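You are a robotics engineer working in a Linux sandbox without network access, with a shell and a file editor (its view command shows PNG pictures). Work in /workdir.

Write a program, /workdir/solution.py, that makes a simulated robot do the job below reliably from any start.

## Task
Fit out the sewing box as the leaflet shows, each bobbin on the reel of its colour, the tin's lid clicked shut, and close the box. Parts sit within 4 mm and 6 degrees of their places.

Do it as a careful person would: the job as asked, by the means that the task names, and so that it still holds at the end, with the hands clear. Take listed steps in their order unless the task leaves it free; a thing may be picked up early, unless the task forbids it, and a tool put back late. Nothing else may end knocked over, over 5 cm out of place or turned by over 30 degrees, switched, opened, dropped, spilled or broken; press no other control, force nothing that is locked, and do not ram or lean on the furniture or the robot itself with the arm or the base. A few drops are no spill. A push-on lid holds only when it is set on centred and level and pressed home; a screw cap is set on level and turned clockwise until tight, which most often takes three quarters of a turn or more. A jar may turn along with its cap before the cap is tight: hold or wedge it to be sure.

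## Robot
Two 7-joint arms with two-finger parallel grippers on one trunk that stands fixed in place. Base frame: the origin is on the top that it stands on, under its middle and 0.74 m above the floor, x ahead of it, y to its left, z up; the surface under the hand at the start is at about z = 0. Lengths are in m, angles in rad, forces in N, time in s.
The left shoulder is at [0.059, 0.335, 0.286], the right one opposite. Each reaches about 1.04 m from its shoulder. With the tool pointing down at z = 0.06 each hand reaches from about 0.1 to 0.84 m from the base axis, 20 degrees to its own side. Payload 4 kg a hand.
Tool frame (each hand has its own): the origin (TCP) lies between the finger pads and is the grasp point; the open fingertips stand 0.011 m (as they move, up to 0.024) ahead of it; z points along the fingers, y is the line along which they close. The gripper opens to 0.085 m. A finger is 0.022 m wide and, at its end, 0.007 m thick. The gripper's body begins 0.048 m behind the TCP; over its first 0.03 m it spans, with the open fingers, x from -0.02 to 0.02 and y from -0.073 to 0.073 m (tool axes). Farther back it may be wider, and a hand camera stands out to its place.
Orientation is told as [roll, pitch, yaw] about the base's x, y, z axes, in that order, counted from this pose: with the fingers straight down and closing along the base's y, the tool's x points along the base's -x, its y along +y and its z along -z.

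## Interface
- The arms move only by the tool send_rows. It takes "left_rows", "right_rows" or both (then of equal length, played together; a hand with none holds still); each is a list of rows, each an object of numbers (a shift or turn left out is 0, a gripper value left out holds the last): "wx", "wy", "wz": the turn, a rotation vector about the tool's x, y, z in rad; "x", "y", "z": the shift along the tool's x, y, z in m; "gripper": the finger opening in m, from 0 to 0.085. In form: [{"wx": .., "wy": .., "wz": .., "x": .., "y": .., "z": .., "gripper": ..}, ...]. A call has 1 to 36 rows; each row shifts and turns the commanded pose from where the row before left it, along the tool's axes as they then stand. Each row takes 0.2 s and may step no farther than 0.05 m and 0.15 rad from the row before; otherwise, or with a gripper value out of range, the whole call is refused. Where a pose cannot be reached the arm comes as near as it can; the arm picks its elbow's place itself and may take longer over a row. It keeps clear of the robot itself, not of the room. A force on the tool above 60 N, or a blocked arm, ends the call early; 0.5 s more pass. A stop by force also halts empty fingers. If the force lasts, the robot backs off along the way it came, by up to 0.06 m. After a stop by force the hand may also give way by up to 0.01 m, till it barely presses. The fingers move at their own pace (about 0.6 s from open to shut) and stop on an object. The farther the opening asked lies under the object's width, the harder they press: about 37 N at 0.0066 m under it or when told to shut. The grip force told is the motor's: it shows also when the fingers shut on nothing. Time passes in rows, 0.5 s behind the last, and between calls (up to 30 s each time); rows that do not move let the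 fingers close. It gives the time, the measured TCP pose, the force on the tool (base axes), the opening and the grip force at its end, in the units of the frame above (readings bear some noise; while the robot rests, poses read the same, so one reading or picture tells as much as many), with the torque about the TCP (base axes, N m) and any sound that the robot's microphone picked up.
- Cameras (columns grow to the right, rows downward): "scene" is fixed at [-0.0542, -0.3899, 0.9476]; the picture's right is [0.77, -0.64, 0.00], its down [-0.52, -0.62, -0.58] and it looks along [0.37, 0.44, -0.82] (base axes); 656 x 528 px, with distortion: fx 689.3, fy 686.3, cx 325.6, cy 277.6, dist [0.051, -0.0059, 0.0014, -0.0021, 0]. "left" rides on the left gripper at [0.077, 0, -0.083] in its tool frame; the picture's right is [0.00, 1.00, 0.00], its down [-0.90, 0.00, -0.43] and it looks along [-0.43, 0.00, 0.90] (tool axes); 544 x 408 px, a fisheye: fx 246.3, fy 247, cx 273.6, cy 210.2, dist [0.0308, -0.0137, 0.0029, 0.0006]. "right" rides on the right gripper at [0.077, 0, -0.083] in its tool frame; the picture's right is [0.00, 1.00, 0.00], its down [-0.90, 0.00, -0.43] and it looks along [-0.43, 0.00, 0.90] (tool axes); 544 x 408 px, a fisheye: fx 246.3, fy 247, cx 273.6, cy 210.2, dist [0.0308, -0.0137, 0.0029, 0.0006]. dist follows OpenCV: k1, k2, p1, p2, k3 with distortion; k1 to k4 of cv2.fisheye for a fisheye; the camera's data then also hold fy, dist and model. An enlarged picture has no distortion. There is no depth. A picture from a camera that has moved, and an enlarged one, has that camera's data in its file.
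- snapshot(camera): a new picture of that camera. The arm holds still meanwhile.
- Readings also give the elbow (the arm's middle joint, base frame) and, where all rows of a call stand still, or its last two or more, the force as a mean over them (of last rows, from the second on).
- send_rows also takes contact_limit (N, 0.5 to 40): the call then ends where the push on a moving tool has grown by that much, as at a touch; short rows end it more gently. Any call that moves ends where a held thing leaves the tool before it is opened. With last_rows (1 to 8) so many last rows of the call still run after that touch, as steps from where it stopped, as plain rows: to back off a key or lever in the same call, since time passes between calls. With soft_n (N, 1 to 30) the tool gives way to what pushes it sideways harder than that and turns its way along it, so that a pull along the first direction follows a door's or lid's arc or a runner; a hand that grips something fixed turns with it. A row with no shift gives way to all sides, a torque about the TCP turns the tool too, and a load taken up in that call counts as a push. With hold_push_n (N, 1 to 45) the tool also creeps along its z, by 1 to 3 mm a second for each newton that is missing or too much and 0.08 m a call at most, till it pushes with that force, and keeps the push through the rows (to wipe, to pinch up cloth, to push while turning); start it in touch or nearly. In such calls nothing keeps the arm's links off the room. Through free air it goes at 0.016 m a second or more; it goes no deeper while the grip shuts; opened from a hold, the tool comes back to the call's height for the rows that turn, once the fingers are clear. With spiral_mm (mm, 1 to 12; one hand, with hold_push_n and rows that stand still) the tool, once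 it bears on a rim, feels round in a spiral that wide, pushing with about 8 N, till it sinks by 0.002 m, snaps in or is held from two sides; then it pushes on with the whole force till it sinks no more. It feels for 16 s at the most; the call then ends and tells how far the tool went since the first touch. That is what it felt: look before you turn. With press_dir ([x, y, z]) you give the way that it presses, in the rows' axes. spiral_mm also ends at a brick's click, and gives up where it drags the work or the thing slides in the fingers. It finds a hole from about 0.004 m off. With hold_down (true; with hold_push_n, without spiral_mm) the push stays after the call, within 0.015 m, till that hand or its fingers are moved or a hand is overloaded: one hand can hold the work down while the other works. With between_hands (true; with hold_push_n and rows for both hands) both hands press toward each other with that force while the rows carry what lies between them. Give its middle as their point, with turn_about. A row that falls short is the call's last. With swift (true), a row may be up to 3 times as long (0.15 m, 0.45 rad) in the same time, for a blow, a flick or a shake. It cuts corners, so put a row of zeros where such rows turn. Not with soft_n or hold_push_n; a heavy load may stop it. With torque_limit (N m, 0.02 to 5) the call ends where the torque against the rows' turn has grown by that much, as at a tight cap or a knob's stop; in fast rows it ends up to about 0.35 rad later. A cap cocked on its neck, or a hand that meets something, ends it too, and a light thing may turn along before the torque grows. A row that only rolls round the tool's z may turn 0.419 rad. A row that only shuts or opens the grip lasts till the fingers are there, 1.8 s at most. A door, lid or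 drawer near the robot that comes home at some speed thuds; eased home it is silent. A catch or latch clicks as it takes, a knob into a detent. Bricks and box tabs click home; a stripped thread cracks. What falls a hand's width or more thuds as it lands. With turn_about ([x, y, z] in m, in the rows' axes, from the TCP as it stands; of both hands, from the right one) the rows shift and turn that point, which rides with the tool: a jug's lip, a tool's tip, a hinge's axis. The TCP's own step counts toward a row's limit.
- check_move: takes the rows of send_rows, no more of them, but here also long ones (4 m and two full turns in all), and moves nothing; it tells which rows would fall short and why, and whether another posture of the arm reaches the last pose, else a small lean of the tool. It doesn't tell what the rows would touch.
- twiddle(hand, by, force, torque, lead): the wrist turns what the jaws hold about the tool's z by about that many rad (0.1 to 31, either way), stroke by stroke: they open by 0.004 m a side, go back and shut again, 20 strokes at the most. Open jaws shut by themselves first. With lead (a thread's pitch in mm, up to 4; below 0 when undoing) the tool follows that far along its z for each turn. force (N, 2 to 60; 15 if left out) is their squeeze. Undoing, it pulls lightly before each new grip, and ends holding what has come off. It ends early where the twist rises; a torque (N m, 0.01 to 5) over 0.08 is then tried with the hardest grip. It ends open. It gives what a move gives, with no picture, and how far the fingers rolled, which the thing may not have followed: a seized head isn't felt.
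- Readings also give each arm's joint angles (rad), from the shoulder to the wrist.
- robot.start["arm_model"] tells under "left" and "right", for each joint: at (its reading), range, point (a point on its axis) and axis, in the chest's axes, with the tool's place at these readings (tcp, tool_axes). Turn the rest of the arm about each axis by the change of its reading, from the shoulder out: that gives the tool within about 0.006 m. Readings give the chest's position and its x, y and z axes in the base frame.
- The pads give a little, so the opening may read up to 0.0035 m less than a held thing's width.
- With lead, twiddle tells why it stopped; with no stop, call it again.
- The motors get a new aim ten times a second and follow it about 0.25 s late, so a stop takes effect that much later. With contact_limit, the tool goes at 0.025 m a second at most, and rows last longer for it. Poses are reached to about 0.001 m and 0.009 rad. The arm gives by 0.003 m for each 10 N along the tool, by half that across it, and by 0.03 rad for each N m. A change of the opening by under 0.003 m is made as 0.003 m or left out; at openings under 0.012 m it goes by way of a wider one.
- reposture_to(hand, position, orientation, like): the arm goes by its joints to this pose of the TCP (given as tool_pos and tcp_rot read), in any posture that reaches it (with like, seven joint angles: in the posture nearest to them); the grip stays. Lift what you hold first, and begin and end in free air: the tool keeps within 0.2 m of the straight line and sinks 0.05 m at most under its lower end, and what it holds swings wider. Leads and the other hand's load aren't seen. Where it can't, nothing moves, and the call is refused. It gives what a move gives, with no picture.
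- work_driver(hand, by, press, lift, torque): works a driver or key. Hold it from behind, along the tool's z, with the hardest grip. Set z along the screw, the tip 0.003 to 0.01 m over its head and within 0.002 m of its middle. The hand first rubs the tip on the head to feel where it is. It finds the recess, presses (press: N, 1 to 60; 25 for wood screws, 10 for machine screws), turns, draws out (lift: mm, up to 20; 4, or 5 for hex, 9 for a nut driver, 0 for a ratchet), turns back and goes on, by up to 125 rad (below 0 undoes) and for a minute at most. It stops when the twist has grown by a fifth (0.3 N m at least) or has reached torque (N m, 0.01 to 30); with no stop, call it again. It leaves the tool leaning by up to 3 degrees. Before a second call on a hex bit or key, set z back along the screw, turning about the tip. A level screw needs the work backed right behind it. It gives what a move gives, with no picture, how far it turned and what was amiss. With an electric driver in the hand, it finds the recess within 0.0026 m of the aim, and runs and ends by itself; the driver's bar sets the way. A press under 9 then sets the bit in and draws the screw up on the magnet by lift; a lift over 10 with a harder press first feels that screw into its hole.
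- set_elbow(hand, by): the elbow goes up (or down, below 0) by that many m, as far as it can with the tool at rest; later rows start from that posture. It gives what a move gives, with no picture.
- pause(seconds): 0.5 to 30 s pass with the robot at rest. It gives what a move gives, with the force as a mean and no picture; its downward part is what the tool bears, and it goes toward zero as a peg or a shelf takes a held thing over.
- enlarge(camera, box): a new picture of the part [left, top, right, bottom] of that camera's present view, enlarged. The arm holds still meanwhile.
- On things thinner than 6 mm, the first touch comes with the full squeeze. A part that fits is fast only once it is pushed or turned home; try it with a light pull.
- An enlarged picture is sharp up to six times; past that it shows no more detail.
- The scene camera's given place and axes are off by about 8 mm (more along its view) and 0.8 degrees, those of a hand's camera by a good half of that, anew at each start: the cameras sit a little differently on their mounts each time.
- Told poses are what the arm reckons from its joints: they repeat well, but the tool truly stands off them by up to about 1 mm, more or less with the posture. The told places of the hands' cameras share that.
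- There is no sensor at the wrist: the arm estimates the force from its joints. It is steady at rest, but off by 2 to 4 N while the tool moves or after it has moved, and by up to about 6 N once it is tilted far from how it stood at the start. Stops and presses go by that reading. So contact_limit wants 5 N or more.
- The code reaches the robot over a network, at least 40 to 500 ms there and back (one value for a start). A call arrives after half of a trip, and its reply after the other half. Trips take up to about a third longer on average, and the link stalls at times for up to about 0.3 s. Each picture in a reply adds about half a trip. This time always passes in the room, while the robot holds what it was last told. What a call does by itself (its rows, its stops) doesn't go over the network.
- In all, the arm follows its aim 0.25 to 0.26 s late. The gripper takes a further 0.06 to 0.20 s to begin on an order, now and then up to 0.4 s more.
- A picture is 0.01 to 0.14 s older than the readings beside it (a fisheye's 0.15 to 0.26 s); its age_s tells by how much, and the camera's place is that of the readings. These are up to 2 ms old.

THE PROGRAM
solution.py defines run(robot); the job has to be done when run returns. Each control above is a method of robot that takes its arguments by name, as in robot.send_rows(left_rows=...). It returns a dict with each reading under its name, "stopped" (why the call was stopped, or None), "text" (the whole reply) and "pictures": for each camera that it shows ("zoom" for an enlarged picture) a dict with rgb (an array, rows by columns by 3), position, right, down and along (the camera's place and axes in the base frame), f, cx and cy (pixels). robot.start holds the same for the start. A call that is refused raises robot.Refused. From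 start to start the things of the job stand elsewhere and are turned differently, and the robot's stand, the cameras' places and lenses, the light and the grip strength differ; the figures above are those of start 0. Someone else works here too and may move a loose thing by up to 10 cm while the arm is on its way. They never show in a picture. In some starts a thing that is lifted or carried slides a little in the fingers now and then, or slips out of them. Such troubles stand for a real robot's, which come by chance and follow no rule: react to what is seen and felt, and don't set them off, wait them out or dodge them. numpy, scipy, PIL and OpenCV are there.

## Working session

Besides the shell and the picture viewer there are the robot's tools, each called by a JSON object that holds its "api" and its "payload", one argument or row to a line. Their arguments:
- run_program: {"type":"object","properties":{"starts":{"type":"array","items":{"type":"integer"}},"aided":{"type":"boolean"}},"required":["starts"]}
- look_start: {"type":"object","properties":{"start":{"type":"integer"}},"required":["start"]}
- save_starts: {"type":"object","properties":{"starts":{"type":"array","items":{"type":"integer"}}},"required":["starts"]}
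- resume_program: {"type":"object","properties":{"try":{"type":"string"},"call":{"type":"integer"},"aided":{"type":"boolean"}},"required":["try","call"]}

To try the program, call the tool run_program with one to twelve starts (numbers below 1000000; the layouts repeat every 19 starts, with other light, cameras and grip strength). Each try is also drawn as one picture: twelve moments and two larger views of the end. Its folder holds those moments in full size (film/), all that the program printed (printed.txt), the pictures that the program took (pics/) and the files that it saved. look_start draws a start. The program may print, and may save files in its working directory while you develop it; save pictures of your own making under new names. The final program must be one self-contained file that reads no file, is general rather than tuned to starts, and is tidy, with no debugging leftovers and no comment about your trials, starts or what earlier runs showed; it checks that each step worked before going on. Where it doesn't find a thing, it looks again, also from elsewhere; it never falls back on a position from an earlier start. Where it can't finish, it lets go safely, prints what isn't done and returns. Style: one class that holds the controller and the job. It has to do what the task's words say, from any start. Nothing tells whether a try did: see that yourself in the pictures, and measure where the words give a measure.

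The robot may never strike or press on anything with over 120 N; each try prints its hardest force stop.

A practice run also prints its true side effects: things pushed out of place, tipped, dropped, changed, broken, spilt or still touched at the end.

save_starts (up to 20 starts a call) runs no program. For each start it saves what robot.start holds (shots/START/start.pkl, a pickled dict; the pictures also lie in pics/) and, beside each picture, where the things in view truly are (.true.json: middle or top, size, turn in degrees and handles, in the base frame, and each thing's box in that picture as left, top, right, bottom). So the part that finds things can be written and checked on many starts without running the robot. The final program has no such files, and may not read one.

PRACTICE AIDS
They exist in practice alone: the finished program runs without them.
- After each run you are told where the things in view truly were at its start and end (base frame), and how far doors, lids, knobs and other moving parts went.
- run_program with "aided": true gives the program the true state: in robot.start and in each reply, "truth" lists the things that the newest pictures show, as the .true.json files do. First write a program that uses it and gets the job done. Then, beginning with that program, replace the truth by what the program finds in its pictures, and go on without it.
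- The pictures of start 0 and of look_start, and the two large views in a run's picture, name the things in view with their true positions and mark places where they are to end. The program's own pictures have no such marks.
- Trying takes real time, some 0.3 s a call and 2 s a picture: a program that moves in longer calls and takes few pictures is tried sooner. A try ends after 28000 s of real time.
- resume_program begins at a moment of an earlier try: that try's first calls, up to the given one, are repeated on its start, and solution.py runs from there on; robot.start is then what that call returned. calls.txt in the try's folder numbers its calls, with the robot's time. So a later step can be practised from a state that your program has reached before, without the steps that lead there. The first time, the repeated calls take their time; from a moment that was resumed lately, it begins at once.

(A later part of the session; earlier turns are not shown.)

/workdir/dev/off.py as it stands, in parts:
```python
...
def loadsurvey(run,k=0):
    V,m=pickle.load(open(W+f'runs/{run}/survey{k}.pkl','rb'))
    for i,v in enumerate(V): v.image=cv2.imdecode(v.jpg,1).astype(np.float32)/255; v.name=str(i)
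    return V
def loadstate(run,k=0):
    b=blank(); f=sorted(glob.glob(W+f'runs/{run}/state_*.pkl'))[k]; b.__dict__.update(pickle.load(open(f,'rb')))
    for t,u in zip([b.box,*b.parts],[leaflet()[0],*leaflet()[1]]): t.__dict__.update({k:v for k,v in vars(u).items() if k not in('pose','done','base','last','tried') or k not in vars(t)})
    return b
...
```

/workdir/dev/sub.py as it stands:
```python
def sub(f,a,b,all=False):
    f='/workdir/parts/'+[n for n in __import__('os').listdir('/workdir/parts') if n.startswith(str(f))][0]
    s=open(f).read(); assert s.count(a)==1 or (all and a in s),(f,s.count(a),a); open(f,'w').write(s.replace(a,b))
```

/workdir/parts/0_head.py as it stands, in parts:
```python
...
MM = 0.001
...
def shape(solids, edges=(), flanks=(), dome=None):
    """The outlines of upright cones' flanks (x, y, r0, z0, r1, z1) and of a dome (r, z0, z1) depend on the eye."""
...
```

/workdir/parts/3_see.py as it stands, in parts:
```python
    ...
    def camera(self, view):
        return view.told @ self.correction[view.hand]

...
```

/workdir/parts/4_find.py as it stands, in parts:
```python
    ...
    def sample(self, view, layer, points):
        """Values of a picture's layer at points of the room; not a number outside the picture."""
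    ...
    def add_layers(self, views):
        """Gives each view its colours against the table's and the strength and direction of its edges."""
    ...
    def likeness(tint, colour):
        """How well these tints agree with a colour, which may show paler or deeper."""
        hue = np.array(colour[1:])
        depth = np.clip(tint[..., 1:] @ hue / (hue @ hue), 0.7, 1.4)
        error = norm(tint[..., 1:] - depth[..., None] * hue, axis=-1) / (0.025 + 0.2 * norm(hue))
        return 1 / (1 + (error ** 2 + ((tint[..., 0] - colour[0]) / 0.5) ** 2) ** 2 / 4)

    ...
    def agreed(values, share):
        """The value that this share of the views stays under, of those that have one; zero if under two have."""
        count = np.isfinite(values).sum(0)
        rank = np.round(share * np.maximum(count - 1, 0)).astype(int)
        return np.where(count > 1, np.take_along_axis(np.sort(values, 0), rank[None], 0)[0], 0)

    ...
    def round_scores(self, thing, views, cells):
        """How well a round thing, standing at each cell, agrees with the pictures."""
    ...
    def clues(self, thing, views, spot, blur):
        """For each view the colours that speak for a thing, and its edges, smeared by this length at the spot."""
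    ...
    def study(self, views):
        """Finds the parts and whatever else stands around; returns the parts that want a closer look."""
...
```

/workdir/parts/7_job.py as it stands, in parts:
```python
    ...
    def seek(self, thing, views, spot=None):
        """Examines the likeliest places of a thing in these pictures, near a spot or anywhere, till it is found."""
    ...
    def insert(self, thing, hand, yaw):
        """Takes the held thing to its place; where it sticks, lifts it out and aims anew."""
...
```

```bash
cd /workdir && sed -n 290,560p parts/7_job.py
```

```text
                if short < 2.5 * MM:
                    break
                if not size:
                    return
                self.jiggle(hand, level + (short - 2 * MM) * UP, size)
            if height:
                self.jiggle(hand, level, play)

    def rise(self, thing):
        """How high any point of a thing stands over where it belongs."""
        return moved(thing.pose - self.home(thing), thing.shape.hull)[:, 2].max()

    def is_home(self, thing, drop=0.0):
        """Whether a thing sits in its place, or at most this drop over it, turned any way that makes no difference."""
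        offset = inv(self.home(thing)) @ thing.pose
        turn = abs(heading(offset)) if thing.plan else 0
        return (norm(offset[:2, 3]) < 4 * MM and self.rise(thing) < drop + (3.5 if thing.plan else 4.5) * MM
                and lean(offset) < 0.1 and min(turn, np.pi - turn * thing.symmetric) < 0.1)

    def insert(self, thing, hand, yaw):
        """Takes the held thing to its place; where it sticks, lifts it out and aims anew."""
        entry = thing.catches[0]
        for offset in (0, 0, 0.8, -0.8, 1.5, -1.5):
            self.check_grip()
            goal = pose_of(self.aim(thing, hand) @ inv(self.held.grip), yaw)
            if thing.plan:
                self.move(hand, [goal + (entry + 0.012) * UP], 0.015)
                goal = pose_of(self.aim(thing, hand) @ frame(0, offset * MM) @ inv(self.held.grip), yaw)
            self.move(hand, [goal + (entry + 0.006) * UP], 0.015)
            if thing.shape is TIN_LID:
                self.clicked = False
                self.feel(hand, goal - 3 * MM * UP, MM, 12)
            else:
                self.lower(thing, hand, goal)
            self.check_grip()
            self.dbg('rise', round(self.rise(thing) * 1000, 1), np.round((inv(self.home(thing)) @ thing.pose)[:2, 3] * 1000, 1))  #dbg
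            if self.is_home(thing, 0 if thing.plan or thing.shape is TIN_LID else 2.5 * MM):
                return
            self.move(hand, [self.aimed[hand] + (entry + 0.02) * UP], 0.006)
        raise RuntimeError(f"the {thing.name} doesn't go home")

    def press_home(self, thing, hand):
        """Presses the middle of the tin's lid with shut fingers till it has clicked."""
        top = thing.pose @ frame(z=thing.shape.hull[:, 2].max() + fingertip(0))
        goal = np.r_[top[:3, 3], 0, 0, self.aimed[hand][5]]
        for force in (32, 42):
            self.move(hand, [goal + 0.05 * UP], 0.02, 0)
            self.move(hand, [goal + 0.008 * UP], 0.01)
            self.feel(hand, goal - 3 * MM * UP, MM)
            self.push_down(hand, force)
            self.draw_back(hand)
            if self.clicked:
                return self.set_fingers(hand, 0.06)
        raise self.lose(thing, "hasn't clicked")

    def put(self, thing, plan):
        """Sets the held thing into its place and checks that it stays there."""
        hand = plan.hand
        thing.tried.append(plan.put)
        self.travel(hand, self.above(plan.put, self.home(thing)))
        self.insert(thing, hand, plan.put[5])
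        self.release(hand)
        thing.pose = self.home(thing)
        if thing.shape is TIN_LID:
            self.press_home(thing, hand)
        support = self.fit(thing, [self.look_at(hand, thing)], SLIDING, 0.003)
        self.dbg('placed', np.round((inv(self.home(thing)) @ thing.pose)[:3, 3] * 1000, 1))  #dbg
        if not self.shows(thing, support) or not self.is_home(thing):
            raise self.lose(thing, "doesn't sit in its place")
        thing.done = True

    def release(self, hand):
        width, self.held = self.held.width, None
        self.set_fingers(hand, width + RELEASE)
        self.move(hand, [backed(self.aimed[hand], HOVER)], 0.015)

    def set_down(self, thing, plan):
        """Leaves the held thing somewhere for a while."""
        hand = self.held.hand
        self.travel(hand, self.above(plan.put, plan.target))
        self.check_grip()
        goal = pose_of(plan.target @ inv(self.held.grip), plan.put[5])
        self.move(hand, [goal + 0.03 * UP], 0.02)
        self.feel(hand, goal, 1.5 * MM)
        self.release(hand)
        thing.pose = plan.target
        self.settle(thing)
        if lean(plan.target) > UPRIGHT:
            self.lose(thing, "may have tipped")

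    def hand_over(self, thing, plan):
        """Passes a divider that is held by its edges to the other hand, which fits it."""
        self.travel(plan.hand, plan.put)
        self.check_grip()
        plan = self.plan(thing, [self.home(thing)], hands=[OTHER[plan.hand]])
        if not plan:
            raise RuntimeError(f"the {thing.name} can't be passed on")
        self.pick(thing, plan)
        self.put(thing, plan)

    def drag(self, thing):
        """Sets shut fingertips on a thing that can't be gripped and draws it towards the open."""
        points, cover = self.obstacles(thing), moved(thing.pose, thing.shape.surface)
        top = cover[(cover[:, 2] - 0.5 * norm((cover - moved(thing.pose, thing.shape.middle))[:, :2], axis=1)).argmax()]
        around, found = cKDTree(points[points[:, 2] > cover[:, 2].min() + 3 * MM, :2]), []
        for bearing in np.arange(12) * np.pi / 6:
            way = 0.05 * np.array([np.cos(bearing), np.sin(bearing), 0, 0, 0, 0])
            crowded = np.exp(-around.query(cover[::3, None, :2] + np.linspace(way[:2] / 5, way[:2], 5))[0] / 0.01).mean()
            for hand, yaw in product(SIDE, np.arange(12) * np.pi / 6):
                tool = frame(*top, yaw=yaw) @ frame(z=fingertip(0)) @ DOWN
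                pose = pose_of(tool, middle_yaw(hand, tool))
                effort = max(strain(hand, pose + HOVER * UP), strain(hand, pose), strain(hand, pose + way))
                again = sum(norm(pose + way - other) < 0.03 for other in thing.tried)
                found += [(20 * crowded + effort ** 2 + again, hand, [pose + HOVER * UP, pose, pose + way])] * int(effort < 1)
        clear = (option for option in sorted(found, key=lambda option: option[0])
                 if all(self.room(pose, points, None, 0) > 2 * MM for pose in steps(option[2], 0.015, 1)))
        for _, hand, (hover, start, end) in islice(clear, 1):
            thing.tried.append(end)
            self.travel(hand, hover, 0)
            self.move(hand, [start + 0.015 * UP], 0.02)
            self.feel(hand, start - 4 * MM * UP, 1.5 * MM, 5)
            self.send(hand, self.rows(hand, [self.aimed[hand] + end - start], 0.004, 1), hold_push_n=6)
        raise self.lose(thing, "lies where it can't be gripped")

    # Choosing the next move: a thing to pick, the plan for it, and what to do with it then

    def move_aside(self, thing):
        """A move that takes a thing to a free place and stands it up there, or turns it that way."""
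        for slope in (0, 1.1, np.pi / 2):
            spots = slope < lean(thing.pose) + UPRIGHT and self.free_spots(thing, slope)
            if plan := spots and self.plan(thing, spots, makeshift=True):
                return thing, plan, self.set_down
        return None

    def move_on(self, thing):
        """A move that takes a thing to its place or a step towards it."""
        if plan := (thing.plan or lean(thing.pose) < UPRIGHT) and self.plan(thing, [self.home(thing)]):
            return thing, plan, self.put
        if not thing.notches:
            return self.move_aside(thing)
        for hand in sorted(SIDE, key=lambda hand: -SIDE[hand] * thing.pose[1, 3]):
            if plan := self.plan(thing, self.meetings(thing, hand), True, [hand]):
                return thing, plan, self.hand_over
        return None

    def move_neighbour(self, thing):
        """A move that takes away a part that keeps the hands from a thing."""
        for hand in SIDE:
            self.park(hand)
        cover, thinned = cKDTree(moved(thing.pose, thing.shape.surface)), copy(self)
        gaps = [(cover.query(other.pose[:3, 3])[0] - other.width / 2, other)
                for other in self.known(but=thing) if other.top and not other.done]
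        for gap, other in sorted(gaps, key=lambda pair: pair[0])[:4]:
            thinned.parts = [kept for kept in thinned.parts if kept is not other]
            if gap < 0.08 and thinned.move_on(thing):
                return self.move_aside(other)
        return None

    # The job

    def inspect(self):
        """Looks the box over from two sides and checks that all parts still sit in it."""
        fitted, views = [thing for thing in self.parts if thing.done], []
        for hand in self.go_round(self.box.pose[:3, 3], (0.17,), 2):
            views.append(self.track(self.box, hand, (0.002, 0.002, 0.001, 0, 0, 0.01)))
        for thing in fitted if views else ():
            pose = thing.pose
            support = self.fit(thing, views, SLIDING, 0.002)
            thing.pose = pose
            if not self.shows(thing, support):
                raise self.lose(thing, "doesn't sit in its place any more")

    def find_box_again(self):
        """Looks for the box; all that it holds has moved with it."""
        rear = self.box.last[:3, 0]
        fitted = [thing for thing in self.parts if thing.done]
        for thing in fitted:
            thing.pose = None
        self.locate(self.box)
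        self.box.pose = self.box.pose @ frame(yaw=np.pi * (self.box.pose[:3, 0] @ rear < 0))
        for thing in fitted:
            thing.pose = self.home(thing)

    def fit_in(self, thing):
        """Does the next step towards having a thing in its place."""
        self.dbg('part', thing.name)  #dbg
        for hand in filter(self.twisted, SIDE):
            self.park(hand)
        if self.box.pose is None:
            self.find_box_again()
        for other in self.parts:
            if other.pose is None and (other is thing or other.last is not None and thing.rounds < 4):
                self.locate(other)
        if self.is_home(thing) and (self.clicked or thing.shape is not TIN_LID):
            thing.pose, thing.done = self.home(thing), True
            return
        if thing.shape is LID and thing.rounds < 3:
            self.inspect()
        if not thing.symmetric and lean(thing.pose) < UPRIGHT:
            self.tell_ends(thing)
        if move := self.move_on(thing) or self.move_neighbour(thing):
            thing, plan, then = move
            self.pick(thing, plan)
            then(thing, plan)
        else:
            self.drag(thing)

    def withdraw(self, hand):
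        self.set_fingers(hand, self.opening(hand) + RELEASE)
        self.draw_back(hand)
        self.stand_ready(hand)

    def recover(self):
        """Draws the hands clear. What one holds is put back, or failing that lowered where it is."""
        for hand in SIDE:
            if not self.parked(hand) and not self.load(hand):
                self.withdraw(hand)
        held = self.held
        if held and held.origin:
            origin, held.origin = held.origin, None
            self.set_down(held.thing, origin)
        elif held:
            self.feel(held.hand, self.aimed[held.hand] - moved(held.thing.pose, held.thing.shape.hull)[:, 2].min() * UP, 0.003)
            self.held = None
            self.lose(held.thing, "has been let go")
            self.withdraw(held.hand)

    def attempt(self, step, *things):
        """Does a step; after a trouble, says what it was and clears up."""
        for action in (lambda: step(*things), self.recover, self.recover, self.recover):
            try:
                return action()
            except Exception as trouble:
                print(f"At {self.state['time']:.0f} s: {trouble}")
                self.dbg('TROUBLE', trouble, '' if type(trouble) is RuntimeError else __import__('traceback').format_exc())  #dbg

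    def run(self):
        self.dbg('resume')  #dbg
        while waiting := [thing for thing in self.parts if not thing.done]:
            waiting[0].rounds += 1
            if waiting[0].rounds > ROUNDS:
                break
            if self.surveyed:
                self.attempt(self.fit_in, waiting[0])
            else:
                self.attempt(self.survey)
        for hand in SIDE:
            self.attempt(self.park, hand)
        print("Not in place: " + ", ".join(thing.name for thing in waiting) if waiting else "The job is done.")
        self.dbg('part', 'end')  #dbg
#DBGMETHOD


def run(robot):
    SewingBox(robot).run()
```

```bash
cd /workdir && cat dev/off.py dev/dbg.txt dev/lg.sh; ls runs/021_start18 | head -20; tail -5 runs/021_start18/log.txt; tail -5 runs/021_start18/printed.txt; tail -3 runs/021_start18/calls.txt | cut -c1-200
```

```text
"""offline harness: builds the class from parts and loads saved survey pictures"""
import pickle,glob,json,os,sys,time
import numpy as np, cv2
W='/workdir/'
def source():
    s=''
    for f in sorted(glob.glob(W+'parts/*.py')):
        t=open(f).read()
        if os.path.basename(f).startswith('3_') and 'class SewingBox' not in s: s+='class SewingBox:\n'
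        s+=t
    return s
exec(compile(source(),'core','exec'))
MOUNT=frame(0.077,0,-0.083); c,s_=0.9022,0.4314; MOUNT[:3,:3]=Rotation.from_matrix(np.array([[0,1,0],[-c,0,-s_],[-s_,0,c]]).T).as_matrix()
def blank():
    b=SewingBox.__new__(SewingBox); b.mount={h:MOUNT for h in SIDE}; b.correction={h:np.eye(4) for h in SIDE}; b.opening=lambda h:0.085; b.box,b.parts=leaflet(); b.white,b.gauge={},[]; b.sheets=b.racks=b.clutter=np.zeros((0,3)); b.held=None; b.dbg=lambda k,*a:(k!='fit') and print(k,*a); return b
def loadv(b,path,hand=None):
    p=pickle.load(open(path,'rb')); n=os.path.basename(path)[:-4]; v=b.make_view(hand or ('left' if n[0]=='l' else 'right'),p); v.name=n; v.rgb=p['rgb']; return v
def survey(b,run): return [loadv(b,f) for f in sorted(glob.glob(W+f'runs/{run}/[lr][0-9][ab].pkl'))]
def truth(n):
    out={}
    for f in glob.glob(W+f'shots/{n%19}/pics/*.true.json'):
        t=json.load(open(f)); 
        for o in (t if isinstance(t,list) else t.get('things',t)): out[(o['name'],tuple(o['centre']))]=o
    return list(out.values())
def overlay(b,v,items,crop=None,size=400):
    im=v.rgb if hasattr(v,'rgb') else (v.image*255).astype(np.uint8); pts=[]
    for form,pose,others in items:
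        e=b.visible_edges(v,form,pose,others); pts.append(b.project(v,moved(inv(b.camera(v))@pose,e[:,:3]))[0])
    pts=np.vstack(pts)
    if crop and len(pts): lo,hi=pts.min(0)-crop,pts.max(0)+crop
    else: lo,hi=np.zeros(2),np.array(im.shape[1::-1],float)
    s=size/max(hi-lo); o=cv2.warpAffine(im,np.array([[s,0,-lo[0]*s],[0,s,-lo[1]*s]]),(size,size),flags=cv2.INTER_CUBIC)
    o=np.clip(o*(200/max(np.percentile(o,95),60)),0,255).astype(np.uint8)
    for u in (pts-lo)*s: cv2.circle(o,(int(u[0]*16),int(u[1]*16)),12,(0,255,255),-1,cv2.LINE_AA,4)
    return np.ascontiguousarray(o[::-1,::-1])
def label(im,t): cv2.putText(im,t,(3,13),cv2.FONT_HERSHEY_SIMPLEX,0.42,(255,255,0),1,cv2.LINE_AA); return im
def sheet(ims,cols=4,out='/tmp/a.png'):
    h=max(i.shape[0] for i in ims);w=max(i.shape[1] for i in ims);S=np.zeros((h*((len(ims)+cols-1)//cols),w*cols,3),np.uint8)
    for k,i in enumerate(ims): S[k//cols*h:k//cols*h+i.shape[0],k%cols*w:k%cols*w+i.shape[1]]=i
    cv2.imwrite(out,S[...,::-1])
def loadsurvey(run,k=0):
    V,m=pickle.load(open(W+f'runs/{run}/survey{k}.pkl','rb'))
    for i,v in enumerate(V): v.image=cv2.imdecode(v.jpg,1).astype(np.float32)/255; v.name=str(i)
    return V
def loadstate(run,k=0):
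    b=blank(); f=sorted(glob.glob(W+f'runs/{run}/state_*.pkl'))[k]; b.__dict__.update(pickle.load(open(f,'rb')))
    for t,u in zip([b.box,*b.parts],[leaflet()[0],*leaflet()[1]]): t.__dict__.update({k:v for k,v in vars(u).items() if k not in('pose','done','base','last','tried') or k not in vars(t)})
    return b
def loadpic(b,run,n,hand,opening=0.085):
    from PIL import Image
    p=json.load(open(W+f'runs/{run}/pics/{n:03d}_zoom.json')); p['rgb']=np.array(Image.open(W+f'runs/{run}/pics/{n:03d}_zoom.png').convert('RGB'))
    p={k:(np.array(v) if isinstance(v,list) else v) for k,v in p.items()}
    v=b.make_view(hand,p); v.opening=opening; v.name=str(n); return v

    def dbg(self, kind, *a):
        import pickle, os, time
        if not hasattr(self, '_d'):
            self._d = Record(n=0, t0=time.time(), log=open('log.txt', 'w', buffering=1), saved=0)
        d = self._d
        np.set_printoptions(suppress=True, linewidth=200)
        if kind == 'resume':
            if RESUME is None:
                return False
            self.__dict__.update(pickle.loads(RESUME))
            for t, u in zip([self.box, *self.parts], [leaflet()[0], *leaflet()[1]]):
                t.__dict__.update({k: v for k, v in vars(u).items() if k not in ('pose', 'done', 'base', 'last', 'tried') or k not in vars(t)})
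            self.aimed = {h: self.pose(h) for h in SIDE}
            self.surveyed = True
            if len(self.racks) > 1000 and not self.parts[0].done: self.racks = np.vstack([moved(t.pose, RACK.surface) for t in self.parts[:3]])
            return True
        if kind == 'send':
            h, s = a[0], self.state
            extra = ' | '.join(l for l in s['text'].split('\n') if l.strip() and not l.startswith(('left_', 'right_', 'chest', 'time', 'stopped in', 'left joints allow', 'right joints allow')))
            print(f"   [{s['time']:.1f}] {h[0]} {a[1]} { {k[:6]: v for k, v in a[2].items() if k != 'press_dir'} or ''}", np.round(self.pose(h), 4), 'F', s[h + '_ft_force'], 'w', s[h + '_gripper_width'], 'J', np.round(s[h + '_joint angles'], 1)[[0, 1, 2, 4]],
                  'STOP ' + str(s['stopped'])[11:].replace('the force on the tool changed by as much as was asked', 'touch').split('; the commanded')[0] if s['stopped'] else '', extra[:400], file=d.log)
            return
        if kind == 'survey':
            pickle.dump(([Record(**{k: (v if k != 'image' else None) for k, v in vars(w).items() if k not in ('tint', 'slant', 'depth', 'explained')},
                                 jpg=cv2.imencode('.jpg', np.clip(w.image * 255 + .5, 0, 255).astype(np.uint8), [cv2.IMWRITE_JPEG_QUALITY, 98, cv2.IMWRITE_JPEG_SAMPLING_FACTOR, cv2.IMWRITE_JPEG_SAMPLING_FACTOR_444])[1]) for w in a[0]], self.mount), open(f'survey{d.saved}.pkl', 'wb'))
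            print(f'  survey{d.saved}', len(a[0]), 'views', file=d.log)
            d.saved += 1
            return
        if kind == 'part':
            keep = {k: v for k, v in vars(self).items() if k not in ('robot', 'state', '_d', 'gauge')}
            shapes = [t.shape for t in (self.box, *self.parts)]
            for t in (self.box, *self.parts): t.shape = None
            keep['gauge'] = [0]
            open(f"state_{self.state['time']:07.1f}.pkl", 'wb').write(pickle.dumps(keep))
            for t, s in zip((self.box, *self.parts), shapes): t.shape = s
            print(f"=== {a[0]} t={self.state['time']:.1f} real={time.time() - d.t0:.0f}", file=d.log)
            return
        if kind == 'fit':
            thing, views, others, values, support = a
            import sys
            if len(views) > 3 or not hasattr(thing, 'name') or sys._getframe(2).f_code.co_name == 'best_pose' or sys._getframe(2).f_code.co_name == 'tried' and not sys._getframe(2).f_locals['bonus']:
                return
            d.n += 1
            print(f'  fit#{d.n}', thing.name, values, support, 'at', np.round(thing.pose[:3, 3] * 1000, 1), round(np.degrees(heading(thing.pose)) - 90, 2), file=d.log)
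            for k, v in enumerate(views):
                e = self.visible_edges(v, thing.shape, thing.pose, others)
                im = np.clip(v.image * (200 / max(np.percentile(v.image, 95), .2)), 0, 255).astype(np.uint8)
                for u in self.project(v, moved(inv(self.camera(v)) @ thing.pose, e[:, :3]))[0]:
                    cv2.circle(im, (int(u[0] * 16), int(u[1] * 16)), 14, (0, 255, 255), -1, cv2.LINE_AA, 4)
                cv2.imwrite(f'f{d.n:03d}{"abc"[k] if k else ""}.jpg', im[..., ::-1])
            return
        if kind == 'leaflet':
            p = self.robot.start['pictures'].get('scene') if 'pictures' in self.robot.start else None
            pts = self.sheets[(self.sheets[:, 1] > 0.05) & (self.sheets[:, 2] > 0.08) & (self.sheets[:, 2] < 0.2)]
            if p and len(pts):
                c = moved(inv(self.told(p)), pts.mean(0)); u = p['f'] * c[:2] / c[2] + [p['cx'], p['cy']]
                u = np.clip(u, 100, [555, 427])
                cv2.imwrite('leaflet.jpg', self.robot.enlarge(camera='scene', box=[int(v) for v in (*(u - 100), *(u + 100))])['pictures']['zoom']['rgb'][..., ::-1])
            return
        if kind == 'check':
            a = (a[0], 'ok' if 'every row is in reach' in a[1] else a[1][:400])
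        print(' ', kind, *a, file=d.log)
#!/bin/bash
# lg.sh RUN T0 T1 [all]: the log between two robot times
awk -v a=$2 -v b=$3 '{ if (match($0,/^   \[[0-9.]+\]/)) t=substr($0,5,RLENGTH-5)+0; if (t>=a && t<=b) print }' /workdir/runs/$1/log.txt | if [ -z "$4" ]; then grep -v "^   \[\|check left ok\|check right ok\|routes"; else grep -v "check left ok\|check right ok\|routes"; fi | cut -c1-${W:-170}
calls.txt
film
film.png
log.txt
pics
printed.txt
solution.py
survey0.pkl
   [122.6] l 12  [ 0.2211  0.1937  0.1291 -0.002   0.001   3.2912] F [0.6, 0.0, 0.7] w 0.0852 J [ 0.6  0.1 -0.1  0. ]  
  check left ok
   [125.8] l 12  [ 0.2645  0.152   0.1295 -0.003   0.002   4.5942] F [0.4, -1.5, -1.7] w 0.0852 J [ 0.8  0.2  0.2 -0.1]  
  calibrate left [-1.8 -0.7  0.3 -0.5  2.3  2.9 -0.3 -0.4 -2.8 -0.  -0.3 -3.4] [0.78 0.78 0.74 0.71 0.74 0.76 0.68 0.72 0.75 0.75 0.74 0.81 0.75 0.75 0.73]
  flat box [0.72 0.58] (array([0.2707, 0.2016]), np.float64(-89.1))
93 122.8 s check_move
94 125.8 s send_rows
95 125.8 s enlarge
```

```bash
cd /workdir && cat > dev/m1.py <<'EOF'
import sys; sys.path.insert(0,'dev')
from off import *
import tracemalloc, resource
def rss(): return resource.getrusage(resource.RUSAGE_SELF).ru_maxrss//1024
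print('import',rss())
tracemalloc.start()
b=loadstate('021_start24',0)
V=loadsurvey('021_start24',0)
print(len(V),V[0].image.shape,rss())
b.white={}
def wrap(name):
    f=getattr(b,name)
    def g(*a,**k):
        tracemalloc.reset_peak(); t=time.time(); r=f(*a,**k); c,p=tracemalloc.get_traced_memory()
        print(name,getattr(a[0],'name',''),'cur',c>>20,'peak',p>>20,'rss',rss(),'t',round(time.time()-t,1)); return r
    setattr(b,name,g)
for n in ('add_layers','find_flat','find_sheets','find_round','find_clutter','add_backdrop','search'): wrap(n)
b.dbg=lambda *a:None
b.add_layers(V)
b.study(V)
t=b.parts[-5]
b.examine=lambda *a:True
b.seek(t,V)
EOF
python3 dev/m1.py
```

```text
import 82
26 (544, 544, 3) 179
add_layers  cur 237 peak 260 rss 377 t 0.8
find_flat long divider cur 237 peak 526 rss 656 t 5.7
find_flat left short divider cur 237 peak 526 rss 659 t 3.3
find_flat right short divider cur 237 peak 526 rss 659 t 3.5
find_flat peg rail cur 238 peak 376 rss 659 t 1.9
find_flat box lid cur 238 peak 376 rss 659 t 1.6
find_sheets  cur 238 peak 271 rss 659 t 8.4
find_round  cur 238 peak 429 rss 659 t 37.3
find_clutter  cur 238 peak 282 rss 659 t 0.6
add_backdrop  cur 298 peak 309 rss 659 t 1.9
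search thimble cur 302 peak 796 rss 956 t 11.0
```

```bash
cd /workdir && cat dev/sub.py; cat > /tmp/e.py <<'EOF'
import sys; sys.path.insert(0,'dev')
from sub import sub
sub(4,'''        tints = [cv2.GaussianBlur(view.tint, (0, 0), 0.7 if half_x < 10 else 5) for view in views]
        seen = self.agreed(np.array([self.sample(view, self.likeness(tint, colour), cells)
                                     for view, tint in zip(views, tints)]), 0.25)
''','''        layers = (self.likeness(cv2.GaussianBlur(view.tint, (0, 0), 0.7 if half_x < 10 else 5), colour) for view in views)
        seen = self.agreed([self.sample(view, layer, cells) for view, layer in zip(views, layers)], 0.25)
''')
sub(4,'''        count = np.isfinite(values).sum(0)
        rank = np.round(share * np.maximum(count - 1, 0)).astype(int)
        return np.where(count > 1, np.take_along_axis(np.sort(values, 0), rank[None], 0)[0], 0)
''','''        values = np.array(values, np.float32)
        values.sort(0)
        count = np.isfinite(values).sum(0)
        rank = np.round(share * np.maximum(count - 1, 0)).astype(int)
        return np.where(count > 1, np.take_along_axis(values, rank[None], 0)[0], 0)
''')
sub(4,'''        hue = np.array(colour[1:])
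''','''        hue = np.float32(colour[1:])
''')
sub(4,'''self.agreed(np.array(tops), 0.5) * (0.2 + 0.8 * self.agreed(np.array(sides), 0.7))
        return self.agreed(np.array(found), 0.5)''','''self.agreed(tops, 0.5) * (0.2 + 0.8 * self.agreed(sides, 0.7))
        return self.agreed(found, 0.5)''')
sub(4,"self.agreed(np.array(promise), 0.3) ** 2 + 1e-12","self.agreed(promise, 0.3).astype(float) ** 2 + 1e-12")
sub(4,"self.agreed(np.array(busy), 0.25)","self.agreed(busy, 0.25)")
EOF
python3 /tmp/e.py; python3 -c "import numpy; print(numpy.__version__)"; python3 dev/m1.py
```

```text
def sub(f,a,b,all=False):
    f='/workdir/parts/'+[n for n in __import__('os').listdir('/workdir/parts') if n.startswith(str(f))][0]
    s=open(f).read(); assert s.count(a)==1 or (all and a in s),(f,s.count(a),a); open(f,'w').write(s.replace(a,b))
2.3.5
import 82
26 (544, 544, 3) 179
add_layers  cur 237 peak 260 rss 377 t 0.6
find_flat long divider cur 237 peak 337 rss 479 t 5.1
find_flat left short divider cur 237 peak 337 rss 483 t 3.4
find_flat right short divider cur 237 peak 337 rss 483 t 3.2
find_flat peg rail cur 238 peak 263 rss 483 t 2.0
find_flat box lid cur 238 peak 263 rss 483 t 1.7
find_sheets  cur 238 peak 271 rss 483 t 9.7
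find_round  cur 238 peak 429 rss 577 t 38.9
find_clutter  cur 238 peak 282 rss 577 t 0.6
add_backdrop  cur 298 peak 309 rss 577 t 1.8
search thimble cur 302 peak 664 rss 884 t 9.2
```

```bash
cd /workdir && cat > /tmp/e.py <<'EOF'
import sys; sys.path.insert(0,'dev')
from sub import sub
sub(4,'''    def clues(self, thing, views, spot, blur):
        """For each view the colours that speak for a thing, and its edges, smeared by this length at the spot."""
        found = []
        for view in views:
            colours = np.dstack([self.likeness(view.tint, colour) for colour in thing.coats.values()])
            width = blur * view.f / max(norm(self.camera(view)[:3, 3] - spot), 0.1)
            found.append(Record(view=view, colours=colours * (1 - 0.8 * view.explained[..., None]), width=width,
                                slant=ndimage.gaussian_filter(view.slant, width) * np.hypot(1, 0.35 * width)))
        return found

    def scores(self, thing, clues, poses):
''','''    def clues(self, thing, views, spot):
        """For each view the colours that speak for a thing near a spot, and its edges, both sharp and smeared."""
        found = []
        for view in views:
            colours = np.dstack([self.likeness(view.tint, colour) for colour in thing.coats.values()])
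            blur = 2 * MM * view.f / max(norm(self.camera(view)[:3, 3] - spot), 0.1)
            slants = [ndimage.gaussian_filter(view.slant, width) * np.float32(np.hypot(1, 0.35 * width))
                      for width in (blur / 4, blur)]
            found.append(Record(view=view, blur=blur, slants=slants,
                                colours=np.float16(colours * (1 - 0.8 * view.explained[..., None]))))
        return found

    def scores(self, thing, clues, poses, smeared=False):
''')
sub(4,'''            edge = -(clue.slant[row[:, :count], column[:, :count]] * way ** 2).real / (abs(way) ** 2 + 1e-12)
            colour = clue.colours[row[:, count:], column[:, count:], coat[sight]]
''','''            slant = clue.slants[int(smeared)][row[:, :count], column[:, :count]]
            edge = -(slant * way ** 2).real / (abs(way) ** 2 + 1e-12)
            colour = np.float32(clue.colours[row[:, count:], column[:, count:], coat[sight]])
''')
sub(4,'''        sharp, soft = (self.clues(thing, views, cells.mean(0), blur) for blur in (0.5 * MM, 2 * MM))
        promise = [self.sample(clue.view, ndimage.gaussian_filter(clue.colours.max(2), clue.width) * np.minimum(
            ndimage.gaussian_filter(abs(clue.view.slant) ** 2, 3.5 * clue.width), 0.15), cells) for clue in soft]
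''','''        clues, promise = self.clues(thing, views, cells.mean(0)), []
        for clue in clues:
            coloured = ndimage.gaussian_filter(np.float32(clue.colours).max(2), clue.blur)
            busy = ndimage.gaussian_filter(abs(clue.view.slant) ** 2, 3.5 * clue.blur)
            promise.append(self.sample(clue.view, coloured * np.minimum(busy, 0.15), cells))
''')
sub(4,"self.scores(thing, soft if step > 0.0015 else sharp, poses)","self.scores(thing, clues, poses, step > 0.0015)")
sub(7,"self.clues(other, views, spot, 0.5 * MM)","self.clues(other, views, spot)")
sub(4,'''            tints = np.array([self.sample(view, view.tint, cells + [radius * MM, 0, z * MM]) for view in views])
            likely = self.agreed(self.likeness(tints, colour), 0.6) > 0.3
            scores[index, likely] = self.round_scores(thing, views, cells[likely])
''','''            tints = (self.sample(view, view.tint, cells + [radius * MM, 0, z * MM]) for view in views)
            likely = np.flatnonzero(self.agreed([self.likeness(tint, colour) for tint in tints], 0.6) > 0.3)
            for some in np.array_split(likely, len(likely) // 2000 + 1):
                scores[index, some] = self.round_scores(thing, views, cells[some])
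''')
EOF
python3 /tmp/e.py; python3 dev/m1.py | tail -5
```

```text
find_sheets  cur 238 peak 271 rss 485 t 8.8
find_round  cur 238 peak 398 rss 525 t 37.8
find_clutter  cur 238 peak 282 rss 525 t 0.5
add_backdrop  cur 298 peak 309 rss 525 t 1.9
search thimble cur 302 peak 506 rss 663 t 9.0
```

```bash
cd /workdir && grep -n "===" runs/021_start23/log.txt | awk '/thimble|needle|tin|cushion/' | head -40; head -c 1500 runs/021_start23/printed.txt
```

```text
757:=== needle case t=990.9 real=1585
833:=== thimble t=1096.2 real=1738
987:=== thimble t=1331.0 real=2108
999:=== thimble t=1346.4 real=2119
1158:=== thimble t=1598.4 real=2429
1301:=== thimble t=1806.1 real=2691
1313:=== thimble t=1826.5 real=2702
1473:=== thimble t=2073.8 real=3042
1485:=== thimble t=2099.4 real=3058
1547:=== pincushion t=2210.6 real=3180
1577:=== button tin t=2253.0 real=3216
1758:=== button tin t=2290.6 real=3371
1970:=== button tin t=2416.7 real=3615
2182:=== button tin t=2543.7 real=3849
2400:=== button tin t=2670.0 real=4100
2620:=== button tin t=2816.3 real=4347
2844:=== button tin t=2960.8 real=4603
3068:=== button tin t=3105.4 real=4909
3292:=== button tin t=3249.8 real=5171
3510:=== button tin t=3378.6 real=5425
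3728:=== button tin t=3506.2 real=5673
3940:=== button tin t=3635.0 real=5943
4158:=== button tin t=3766.6 real=6207
4372:=== button tin t=3896.2 real=6458
At 1315 s: the thimble doesn't go home
At 1335 s: the thimble isn't where it was
At 1580 s: the thimble doesn't go home
At 1792 s: the thimble doesn't go home
At 1810 s: the thimble isn't where it was
At 2057 s: the thimble doesn't go home
At 2080 s: the thimble isn't where it was
At 2291 s: the button tin lies where it can't be gripped
At 2417 s: the button tin lies where it can't be gripped
At 2544 s: the button tin lies where it can't be gripped
At 2670 s: the button tin lies where it can't be gripped
At 2816 s: the button tin lies where it can't be gripped
At 2961 s: the button tin lies where it can't be gripped
At 3105 s: the button tin lies where it can't be gripped
At 3250 s: the button tin lies where it can't be gripped
At 3379 s: the button tin lies where it can't be gripped
At 3506 s: the button tin lies where it can't be gripped
At 3635 s: the button tin lies where it can't be gripped
At 3767 s: the button tin lies where it can't be gripped
At 3896 s: the button tin lies where it can't be gripped
At 4042 s: the button tin lies where it can't be gripped
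Not in place: button tin, tin lid, box lid
```

```bash
cd /workdir && grep -n "round thimble\|round button\|examined thimble" runs/021_start23/log.txt | head -8; sed -n 833,905p runs/021_start23/log.txt | grep -v "check left ok\|check right ok\|routes" | cut -c1-150
```

```text
83:  round button tin 0.61 0.0 [ 0.0891 -0.0135]
90:  round thimble 0.25 0.17 [0.2461 0.0236]
131:  examined thimble 0.28 0.48 [0.56] 0.42 205 False [241.  18.  11.] 0.02
132:  examined thimble 0.14 0.23 [0.51] 0.2 241 False [240.  18.  10.] 1.92
133:  examined thimble 0.12 0.22 [0.55] 0.19 243 False [240.  16.   9.] 1.85
134:  examined thimble 0.11 0.25 [0.52] 0.21 244 False [242.  18.   9.] 1.92
135:  examined thimble 0.09 0.17 [0.53] 0.14 194 False [239.  20.  14.] 1.29
1017:  examined thimble 0.26 0.48 [0.58] 0.42 205 False [241.   1.  11.] 0.01
=== thimble t=1096.2 real=1738
  plan thimble right [ 0.241  0.018  0.035  0.     0.    -1.605] [ 0.229  0.184  0.044  0.     0.    -0.26 ] 1.49
   [1102.9] r 17  [ 0.2413  0.0164  0.1151  0.002  -0.001  -1.609 ] F [0.1, 1.2, -1.3] w 0.0295 J [ 0.8  0.5 -0.4  0.3]  
  fit#106 thimble [ 0.1 -0.6  0.   0.   0.   0. ] [0.43] at [240.8  17.    0. ] -166.97
   [1104.9] r 3  [ 0.2412  0.0166  0.0898  0.     -0.001  -1.609 ] F [-1.6, -0.5, -1.2] w 0.0295 J [ 0.8  0.6 -0.4  0.3]  
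   [1108.4] r 12 {'contac': 7} [ 0.2408  0.0159  0.0351  0.     -0.003  -1.602 ] F [-0.4, 1.1, -2.1] w 0.0295 J [ 0.9  0.7 -0.3  0.4]  
   [1109.9] r 2  [ 0.2412  0.0164  0.0353  0.     -0.003  -1.602 ] F [0.1, 0.0, -1.9] w 0.0176 J [ 0.9  0.7 -0.3  0.4]  
  fit#107 thimble [ 0.3 -0.6  0.   0.   0.  -0. ] [0.5] at [241.5  16.3   0. ] -166.97
   [1112.7] r 7  [ 0.2411  0.0166  0.1252  0.     -0.003  -1.602 ] F [0.2, -0.3, -1.9] w 0.0176 J [ 0.8  0.5 -0.4  0.3]  
   [1116.4] r 12  [ 0.2291  0.1842  0.1405 -0.002   0.002  -0.262 ] F [-0.7, 0.7, -1.0] w 0.0176 J [ 0.9  0.8 -0.7  0.6]  
  fit#108 thimble [ 0.3 -0.9 -0.8  1.1 11.8  0. ] [0.55] at [228.3 183.7 106. ] -90.2
  grip 0.55 0.6 [-0.7 -0.8  0.8] [0.002 0.012 0.   ]
  fit#109 box [0.4 0.3 0.4 0.  0.  0.1] [0.81] at [285.  184.1   0.5] -89.88
   [1120.5] r 7  [ 0.2285  0.1841  0.066  -0.002   0.004  -0.255 ] F [-0.9, -0.2, 0.6] w 0.0176 J [ 0.9  0.9 -0.7  0.6]  
   [1122.8] r 7 {'contac': 9} [ 0.2268  0.1843  0.0581 -0.004   0.002  -0.253 ] F [-3.4, 2.1, 0.4] w 0.0176 J [ 0.9  0.9 -0.7  0.7]  
  lower 13 [-2.1  0.6  1.  -4.   5.   3.5]
   [1126.5] r 14  [ 0.2273  0.1841  0.0581  0.003   0.     -0.255 ] F [-4.5, 0.0, 2.1] w 0.0176 J [ 0.9  0.9 -0.7  0.7]  
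   [1128.5] r 11 {'contac': 9} [ 0.2271  0.1838  0.0581  0.003  -0.002  -0.253 ] F [-0.1, -0.5, 0.0] w 0.0176 J [ 0.9  0.9 -0.7  0.7] STOP row 5 (righ
  lower 0 [-1.8  0.1 14.   3.   1.   3.5]
   [1132.3] r 15  [ 0.2273  0.1843  0.058   0.002   0.     -0.253 ] F [-1.8, -2.1, 3.5] w 0.0176 J [ 0.9  0.9 -0.7  0.7]  
   [1134.2] r 10 {'contac': 9} [ 0.2265  0.1848  0.0569  0.005   0.     -0.253 ] F [-1.3, 0.2, 0.6] w 0.0176 J [ 0.9  0.9 -0.7  0.7] STOP row 5 (right
  lower 0 [-2.4  1.1 12.8  5.   3.   3.5]
   [1139.3] r 21  [ 0.2275  0.1854  0.0573  0.003   0.002  -0.257 ] F [-4.1, 1.4, 2.3] w 0.0176 J [ 0.9  0.9 -0.7  0.7]  
   [1141.2] r 10 {'contac': 9} [ 0.2274  0.1854  0.0571  0.007   0.     -0.255 ] F [-1.2, -0.3, -0.7] w 0.0176 J [ 0.9  0.9 -0.7  0.7] STOP row 5 (rig
  lower 0 [-1.5  1.7 13.   7.   3.   1.5]
  fit#110 thimble [ 0.1 -0.7 -1.   0.3  2.4  0. ] [0.49] at [227.1 185.3  22.8] -89.79
  grip 0.49 0.58 [-1.9 -0.5  1.4] [0.011 0.049 0.   ]
  rise 13.1 [-1.6  1.9]
   [1144.4] r 7  [ 0.2274  0.185   0.0921  0.007   0.     -0.255 ] F [-0.1, 0.0, -0.8] w 0.0176 J [ 0.9  0.9 -0.7  0.6]  
  fit#111 thimble [ 0.2 -0.7  0.1  1.4 -8.4  0. ] [0.47] at [227.2 184.9  56.7] -89.8
  grip 0.47 0.56 [-2.  -0.3  0.3] [0.019 0.082 0.   ]
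  fit#112 box [ 0.  -0.2 -0.2  0.   0.   0.2] [0.84] at [285.  183.9   0.3] -89.87
   [1147.5] r 3  [ 0.2282  0.1836  0.0646  0.007   0.     -0.253 ] F [0.3, -0.7, -1.3] w 0.0176 J [ 0.9  0.9 -0.7  0.6]  
   [1149.8] r 7 {'contac': 9} [ 0.227   0.1839  0.0575 -0.005   0.002  -0.253 ] F [-2.9, -1.0, 1.0] w 0.0176 J [ 0.9  0.9 -0.7  0.6]  
  lower 13 [-1.9  0.4  0.6 -5.   5.   3.3]
   [1153.4] r 14  [ 0.228   0.184   0.0576  0.      0.002  -0.257 ] F [-3.1, 0.8, 0.5] w 0.0176 J [ 0.9  0.9 -0.7  0.6]  
   [1155.5] r 10 {'contac': 9} [ 0.2273  0.1838  0.0568 -0.002   0.002  -0.257 ] F [-2.2, 0.3, 0.2] w 0.0176 J [ 0.9  0.9 -0.7  0.6] STOP row 6 (right
  lower 0 [-1.6  0.3 12.9 -2.   5.  -0.7]
   [1159.4] r 15  [ 0.2278  0.1842  0.0565  0.      0.004  -0.255 ] F [-5.8, -1.1, 3.7] w 0.0176 J [ 0.9  0.9 -0.7  0.6]  
   [1161.6] r 10 {'contac': 9} [ 0.2276  0.1845  0.0558 -0.      0.004  -0.253 ] F [-1.0, -1.2, -0.3] w 0.018 J [ 0.9  0.9 -0.7  0.6] STOP row 7 (righ
  lower 0 [-1.3  1.  11.9 -0.   7.   3.3]
   [1166.6] r 21  [ 0.2277  0.1848  0.0557  0.004   0.003  -0.252 ] F [-1.2, -1.3, 2.3] w 0.018 J [ 0.9  0.9 -0.7  0.7]  
   [1168.8] r 9 {'contac': 9} [ 0.2266  0.1847  0.0548  0.002   0.005  -0.252 ] F [-1.5, -0.3, 0.5] w 0.018 J [ 0.9  0.9 -0.7  0.6] STOP row 6 (right 
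  lower 0 [-2.3  1.2 10.9  2.   8.   4.3]
  fit#113 thimble [ 0.1 -0.5 -0.1 -0.3  0.5  0. ] [0.51] at [226.2 184.7  19.6] -89.62
  grip 0.51 0.56 [-0.2 -0.4  0.1] [0. 0. 0.]
  rise 11.0 [-2.6  1.3]
   [1172.0] r 7  [ 0.2288  0.1846  0.0897  0.002   0.002  -0.253 ] F [0.9, -0.4, -1.2] w 0.018 J [ 0.9  0.9 -0.7  0.6]  
  fit#114 thimble [-0.  -0.4  0.3 -0.3 -0.8  0. ] [0.48] at [228.7 184.6  54.1] -89.68
  grip 0.48 0.53 [-4.4  0.5  1.6] [ 0.052  0.196 -0.   ]
  fit#115 box [0.2 0.  0.  0.  0.  0. ] [0.85] at [285.3 184.    0.3] -89.87
   [1175.1] r 3  [ 0.2289  0.1838  0.0648  0.     -0.005  -0.253 ] F [-0.7, -0.2, -2.4] w 0.018 J [ 0.9  0.9 -0.7  0.6]  
   [1177.4] r 7 {'contac': 9} [ 0.2276  0.1849  0.06    0.003  -0.002  -0.251 ] F [-1.9, 0.8, 2.7] w 0.018 J [ 0.9  0.9 -0.7  0.6]  
  lower 13 [-1.5  1.3  3.1  3.   1.   5.3]
   [1181.0] r 14  [ 0.2271  0.1844  0.0586  0.002  -0.004  -0.255 ] F [-3.7, -0.3, 4.2] w 0.018 J [ 0.9  0.9 -0.7  0.6]  
   [1182.7] r 3 {'contac': 9} [ 0.2272  0.1844  0.0582  0.002   0.     -0.253 ] F [-7.2, -0.5, 5.8] w 0.018 J [ 0.9  0.9 -0.7  0.6]  
  lower 13 [-1.9  0.8  1.3  2.   3.   3.3]
   [1186.5] r 14  [ 0.2275  0.1843  0.0575  0.002   0.004  -0.255 ] F [-6.5, 0.4, 5.9] w 0.018 J [ 0.9  0.9 -0.7  0.6]  
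   [1189.3] r 10 {'contac': 9} [ 0.2268  0.1859  0.0514  0.005   0.004  -0.254 ] F [-1.7, 0.0, -0.2] w 0.018 J [ 0.9  0.9 -0.7  0.7] STOP row 9 (right
  lower 0 [-2.3  2.3  7.5  5.   7.   2.3]
   [1193.4] r 16  [ 0.2266  0.1863  0.0516  0.009   0.007  -0.251 ] F [-4.3, 1.8, 3.2] w 0.018 J [ 0.9  0.9 -0.7  0.7]  
   [1195.6] r 7 {'contac': 9} [ 0.2263  0.1861  0.0515  0.01    0.     -0.247 ] F [-2.1, 0.7, -0.8] w 0.018 J [ 0.9  0.9 -0.7  0.7] STOP row 6 (right 
  lower 0 [-2.8  2.5  7.6 10.   3.   9.3]
   [1201.0] r 22  [ 0.2266  0.1847  0.0524  0.      0.     -0.257 ] F [-5.8, 3.2, 3.1] w 0.018 J [ 0.9  0.9 -0.7  0.6]  
   [1202.8] r 7 {'contac': 9} [ 0.2265  0.1847  0.0525  0.002  -0.002  -0.257 ] F [-1.0, 0.8, 0.8] w 0.018 J [ 0.9  0.9 -0.7  0.6] STOP row 5 (right h
  lower 0 [-2.6  1.1  8.6  2.   1.  -0.7]
  fit#116 thimble [ 0.4 -0.3 -1.7  0.1  4.5  0. ] [0.51] at [226.1 184.9  18.9] -89.91
  grip 0.51 0.58 [-1.   0.   4.1] [0.013 0.051 0.   ]
  SLID
```

```bash
cd /workdir && cat > dev/fs.py <<'EOF'
import sys,cv2,numpy as np
run=sys.argv[1]; ims=[]
size=int(sys.argv[2])
for n in sys.argv[3:]:
    im=cv2.imread(f'/workdir/runs/{run}/f{n}.jpg')
    m=(im[...,0]>200)&(im[...,1]>200)&(im[...,2]<90)
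    ys,xs=np.nonzero(m)
    if len(xs):
        c=np.array([xs.min()+xs.max(),ys.min()+ys.max()])/2; h=max(np.ptp(xs),np.ptp(ys))*0.5*1.5+10
    else: c=np.array(im.shape[1::-1])/2; h=c[0]
    s=size/(2*h); o=cv2.warpAffine(im,np.array([[s,0,-(c[0]-h)*s],[0,s,-(c[1]-h)*s]]),(size,size),flags=cv2.INTER_CUBIC)[::-1,::-1].copy()
    cv2.putText(o,n,(3,13),0,0.45,(0,255,255),1); ims.append(o)
cols=min(4,len(ims))
while len(ims)%cols: ims.append(ims[0]*0)
cv2.imwrite('/tmp/a.png',np.vstack([np.hstack(ims[i:i+cols]) for i in range(0,len(ims),cols)]))
EOF
python3 dev/fs.py 021_start23 340 106 107 108 110 111 113 114 116
```

```text
(no output)
```

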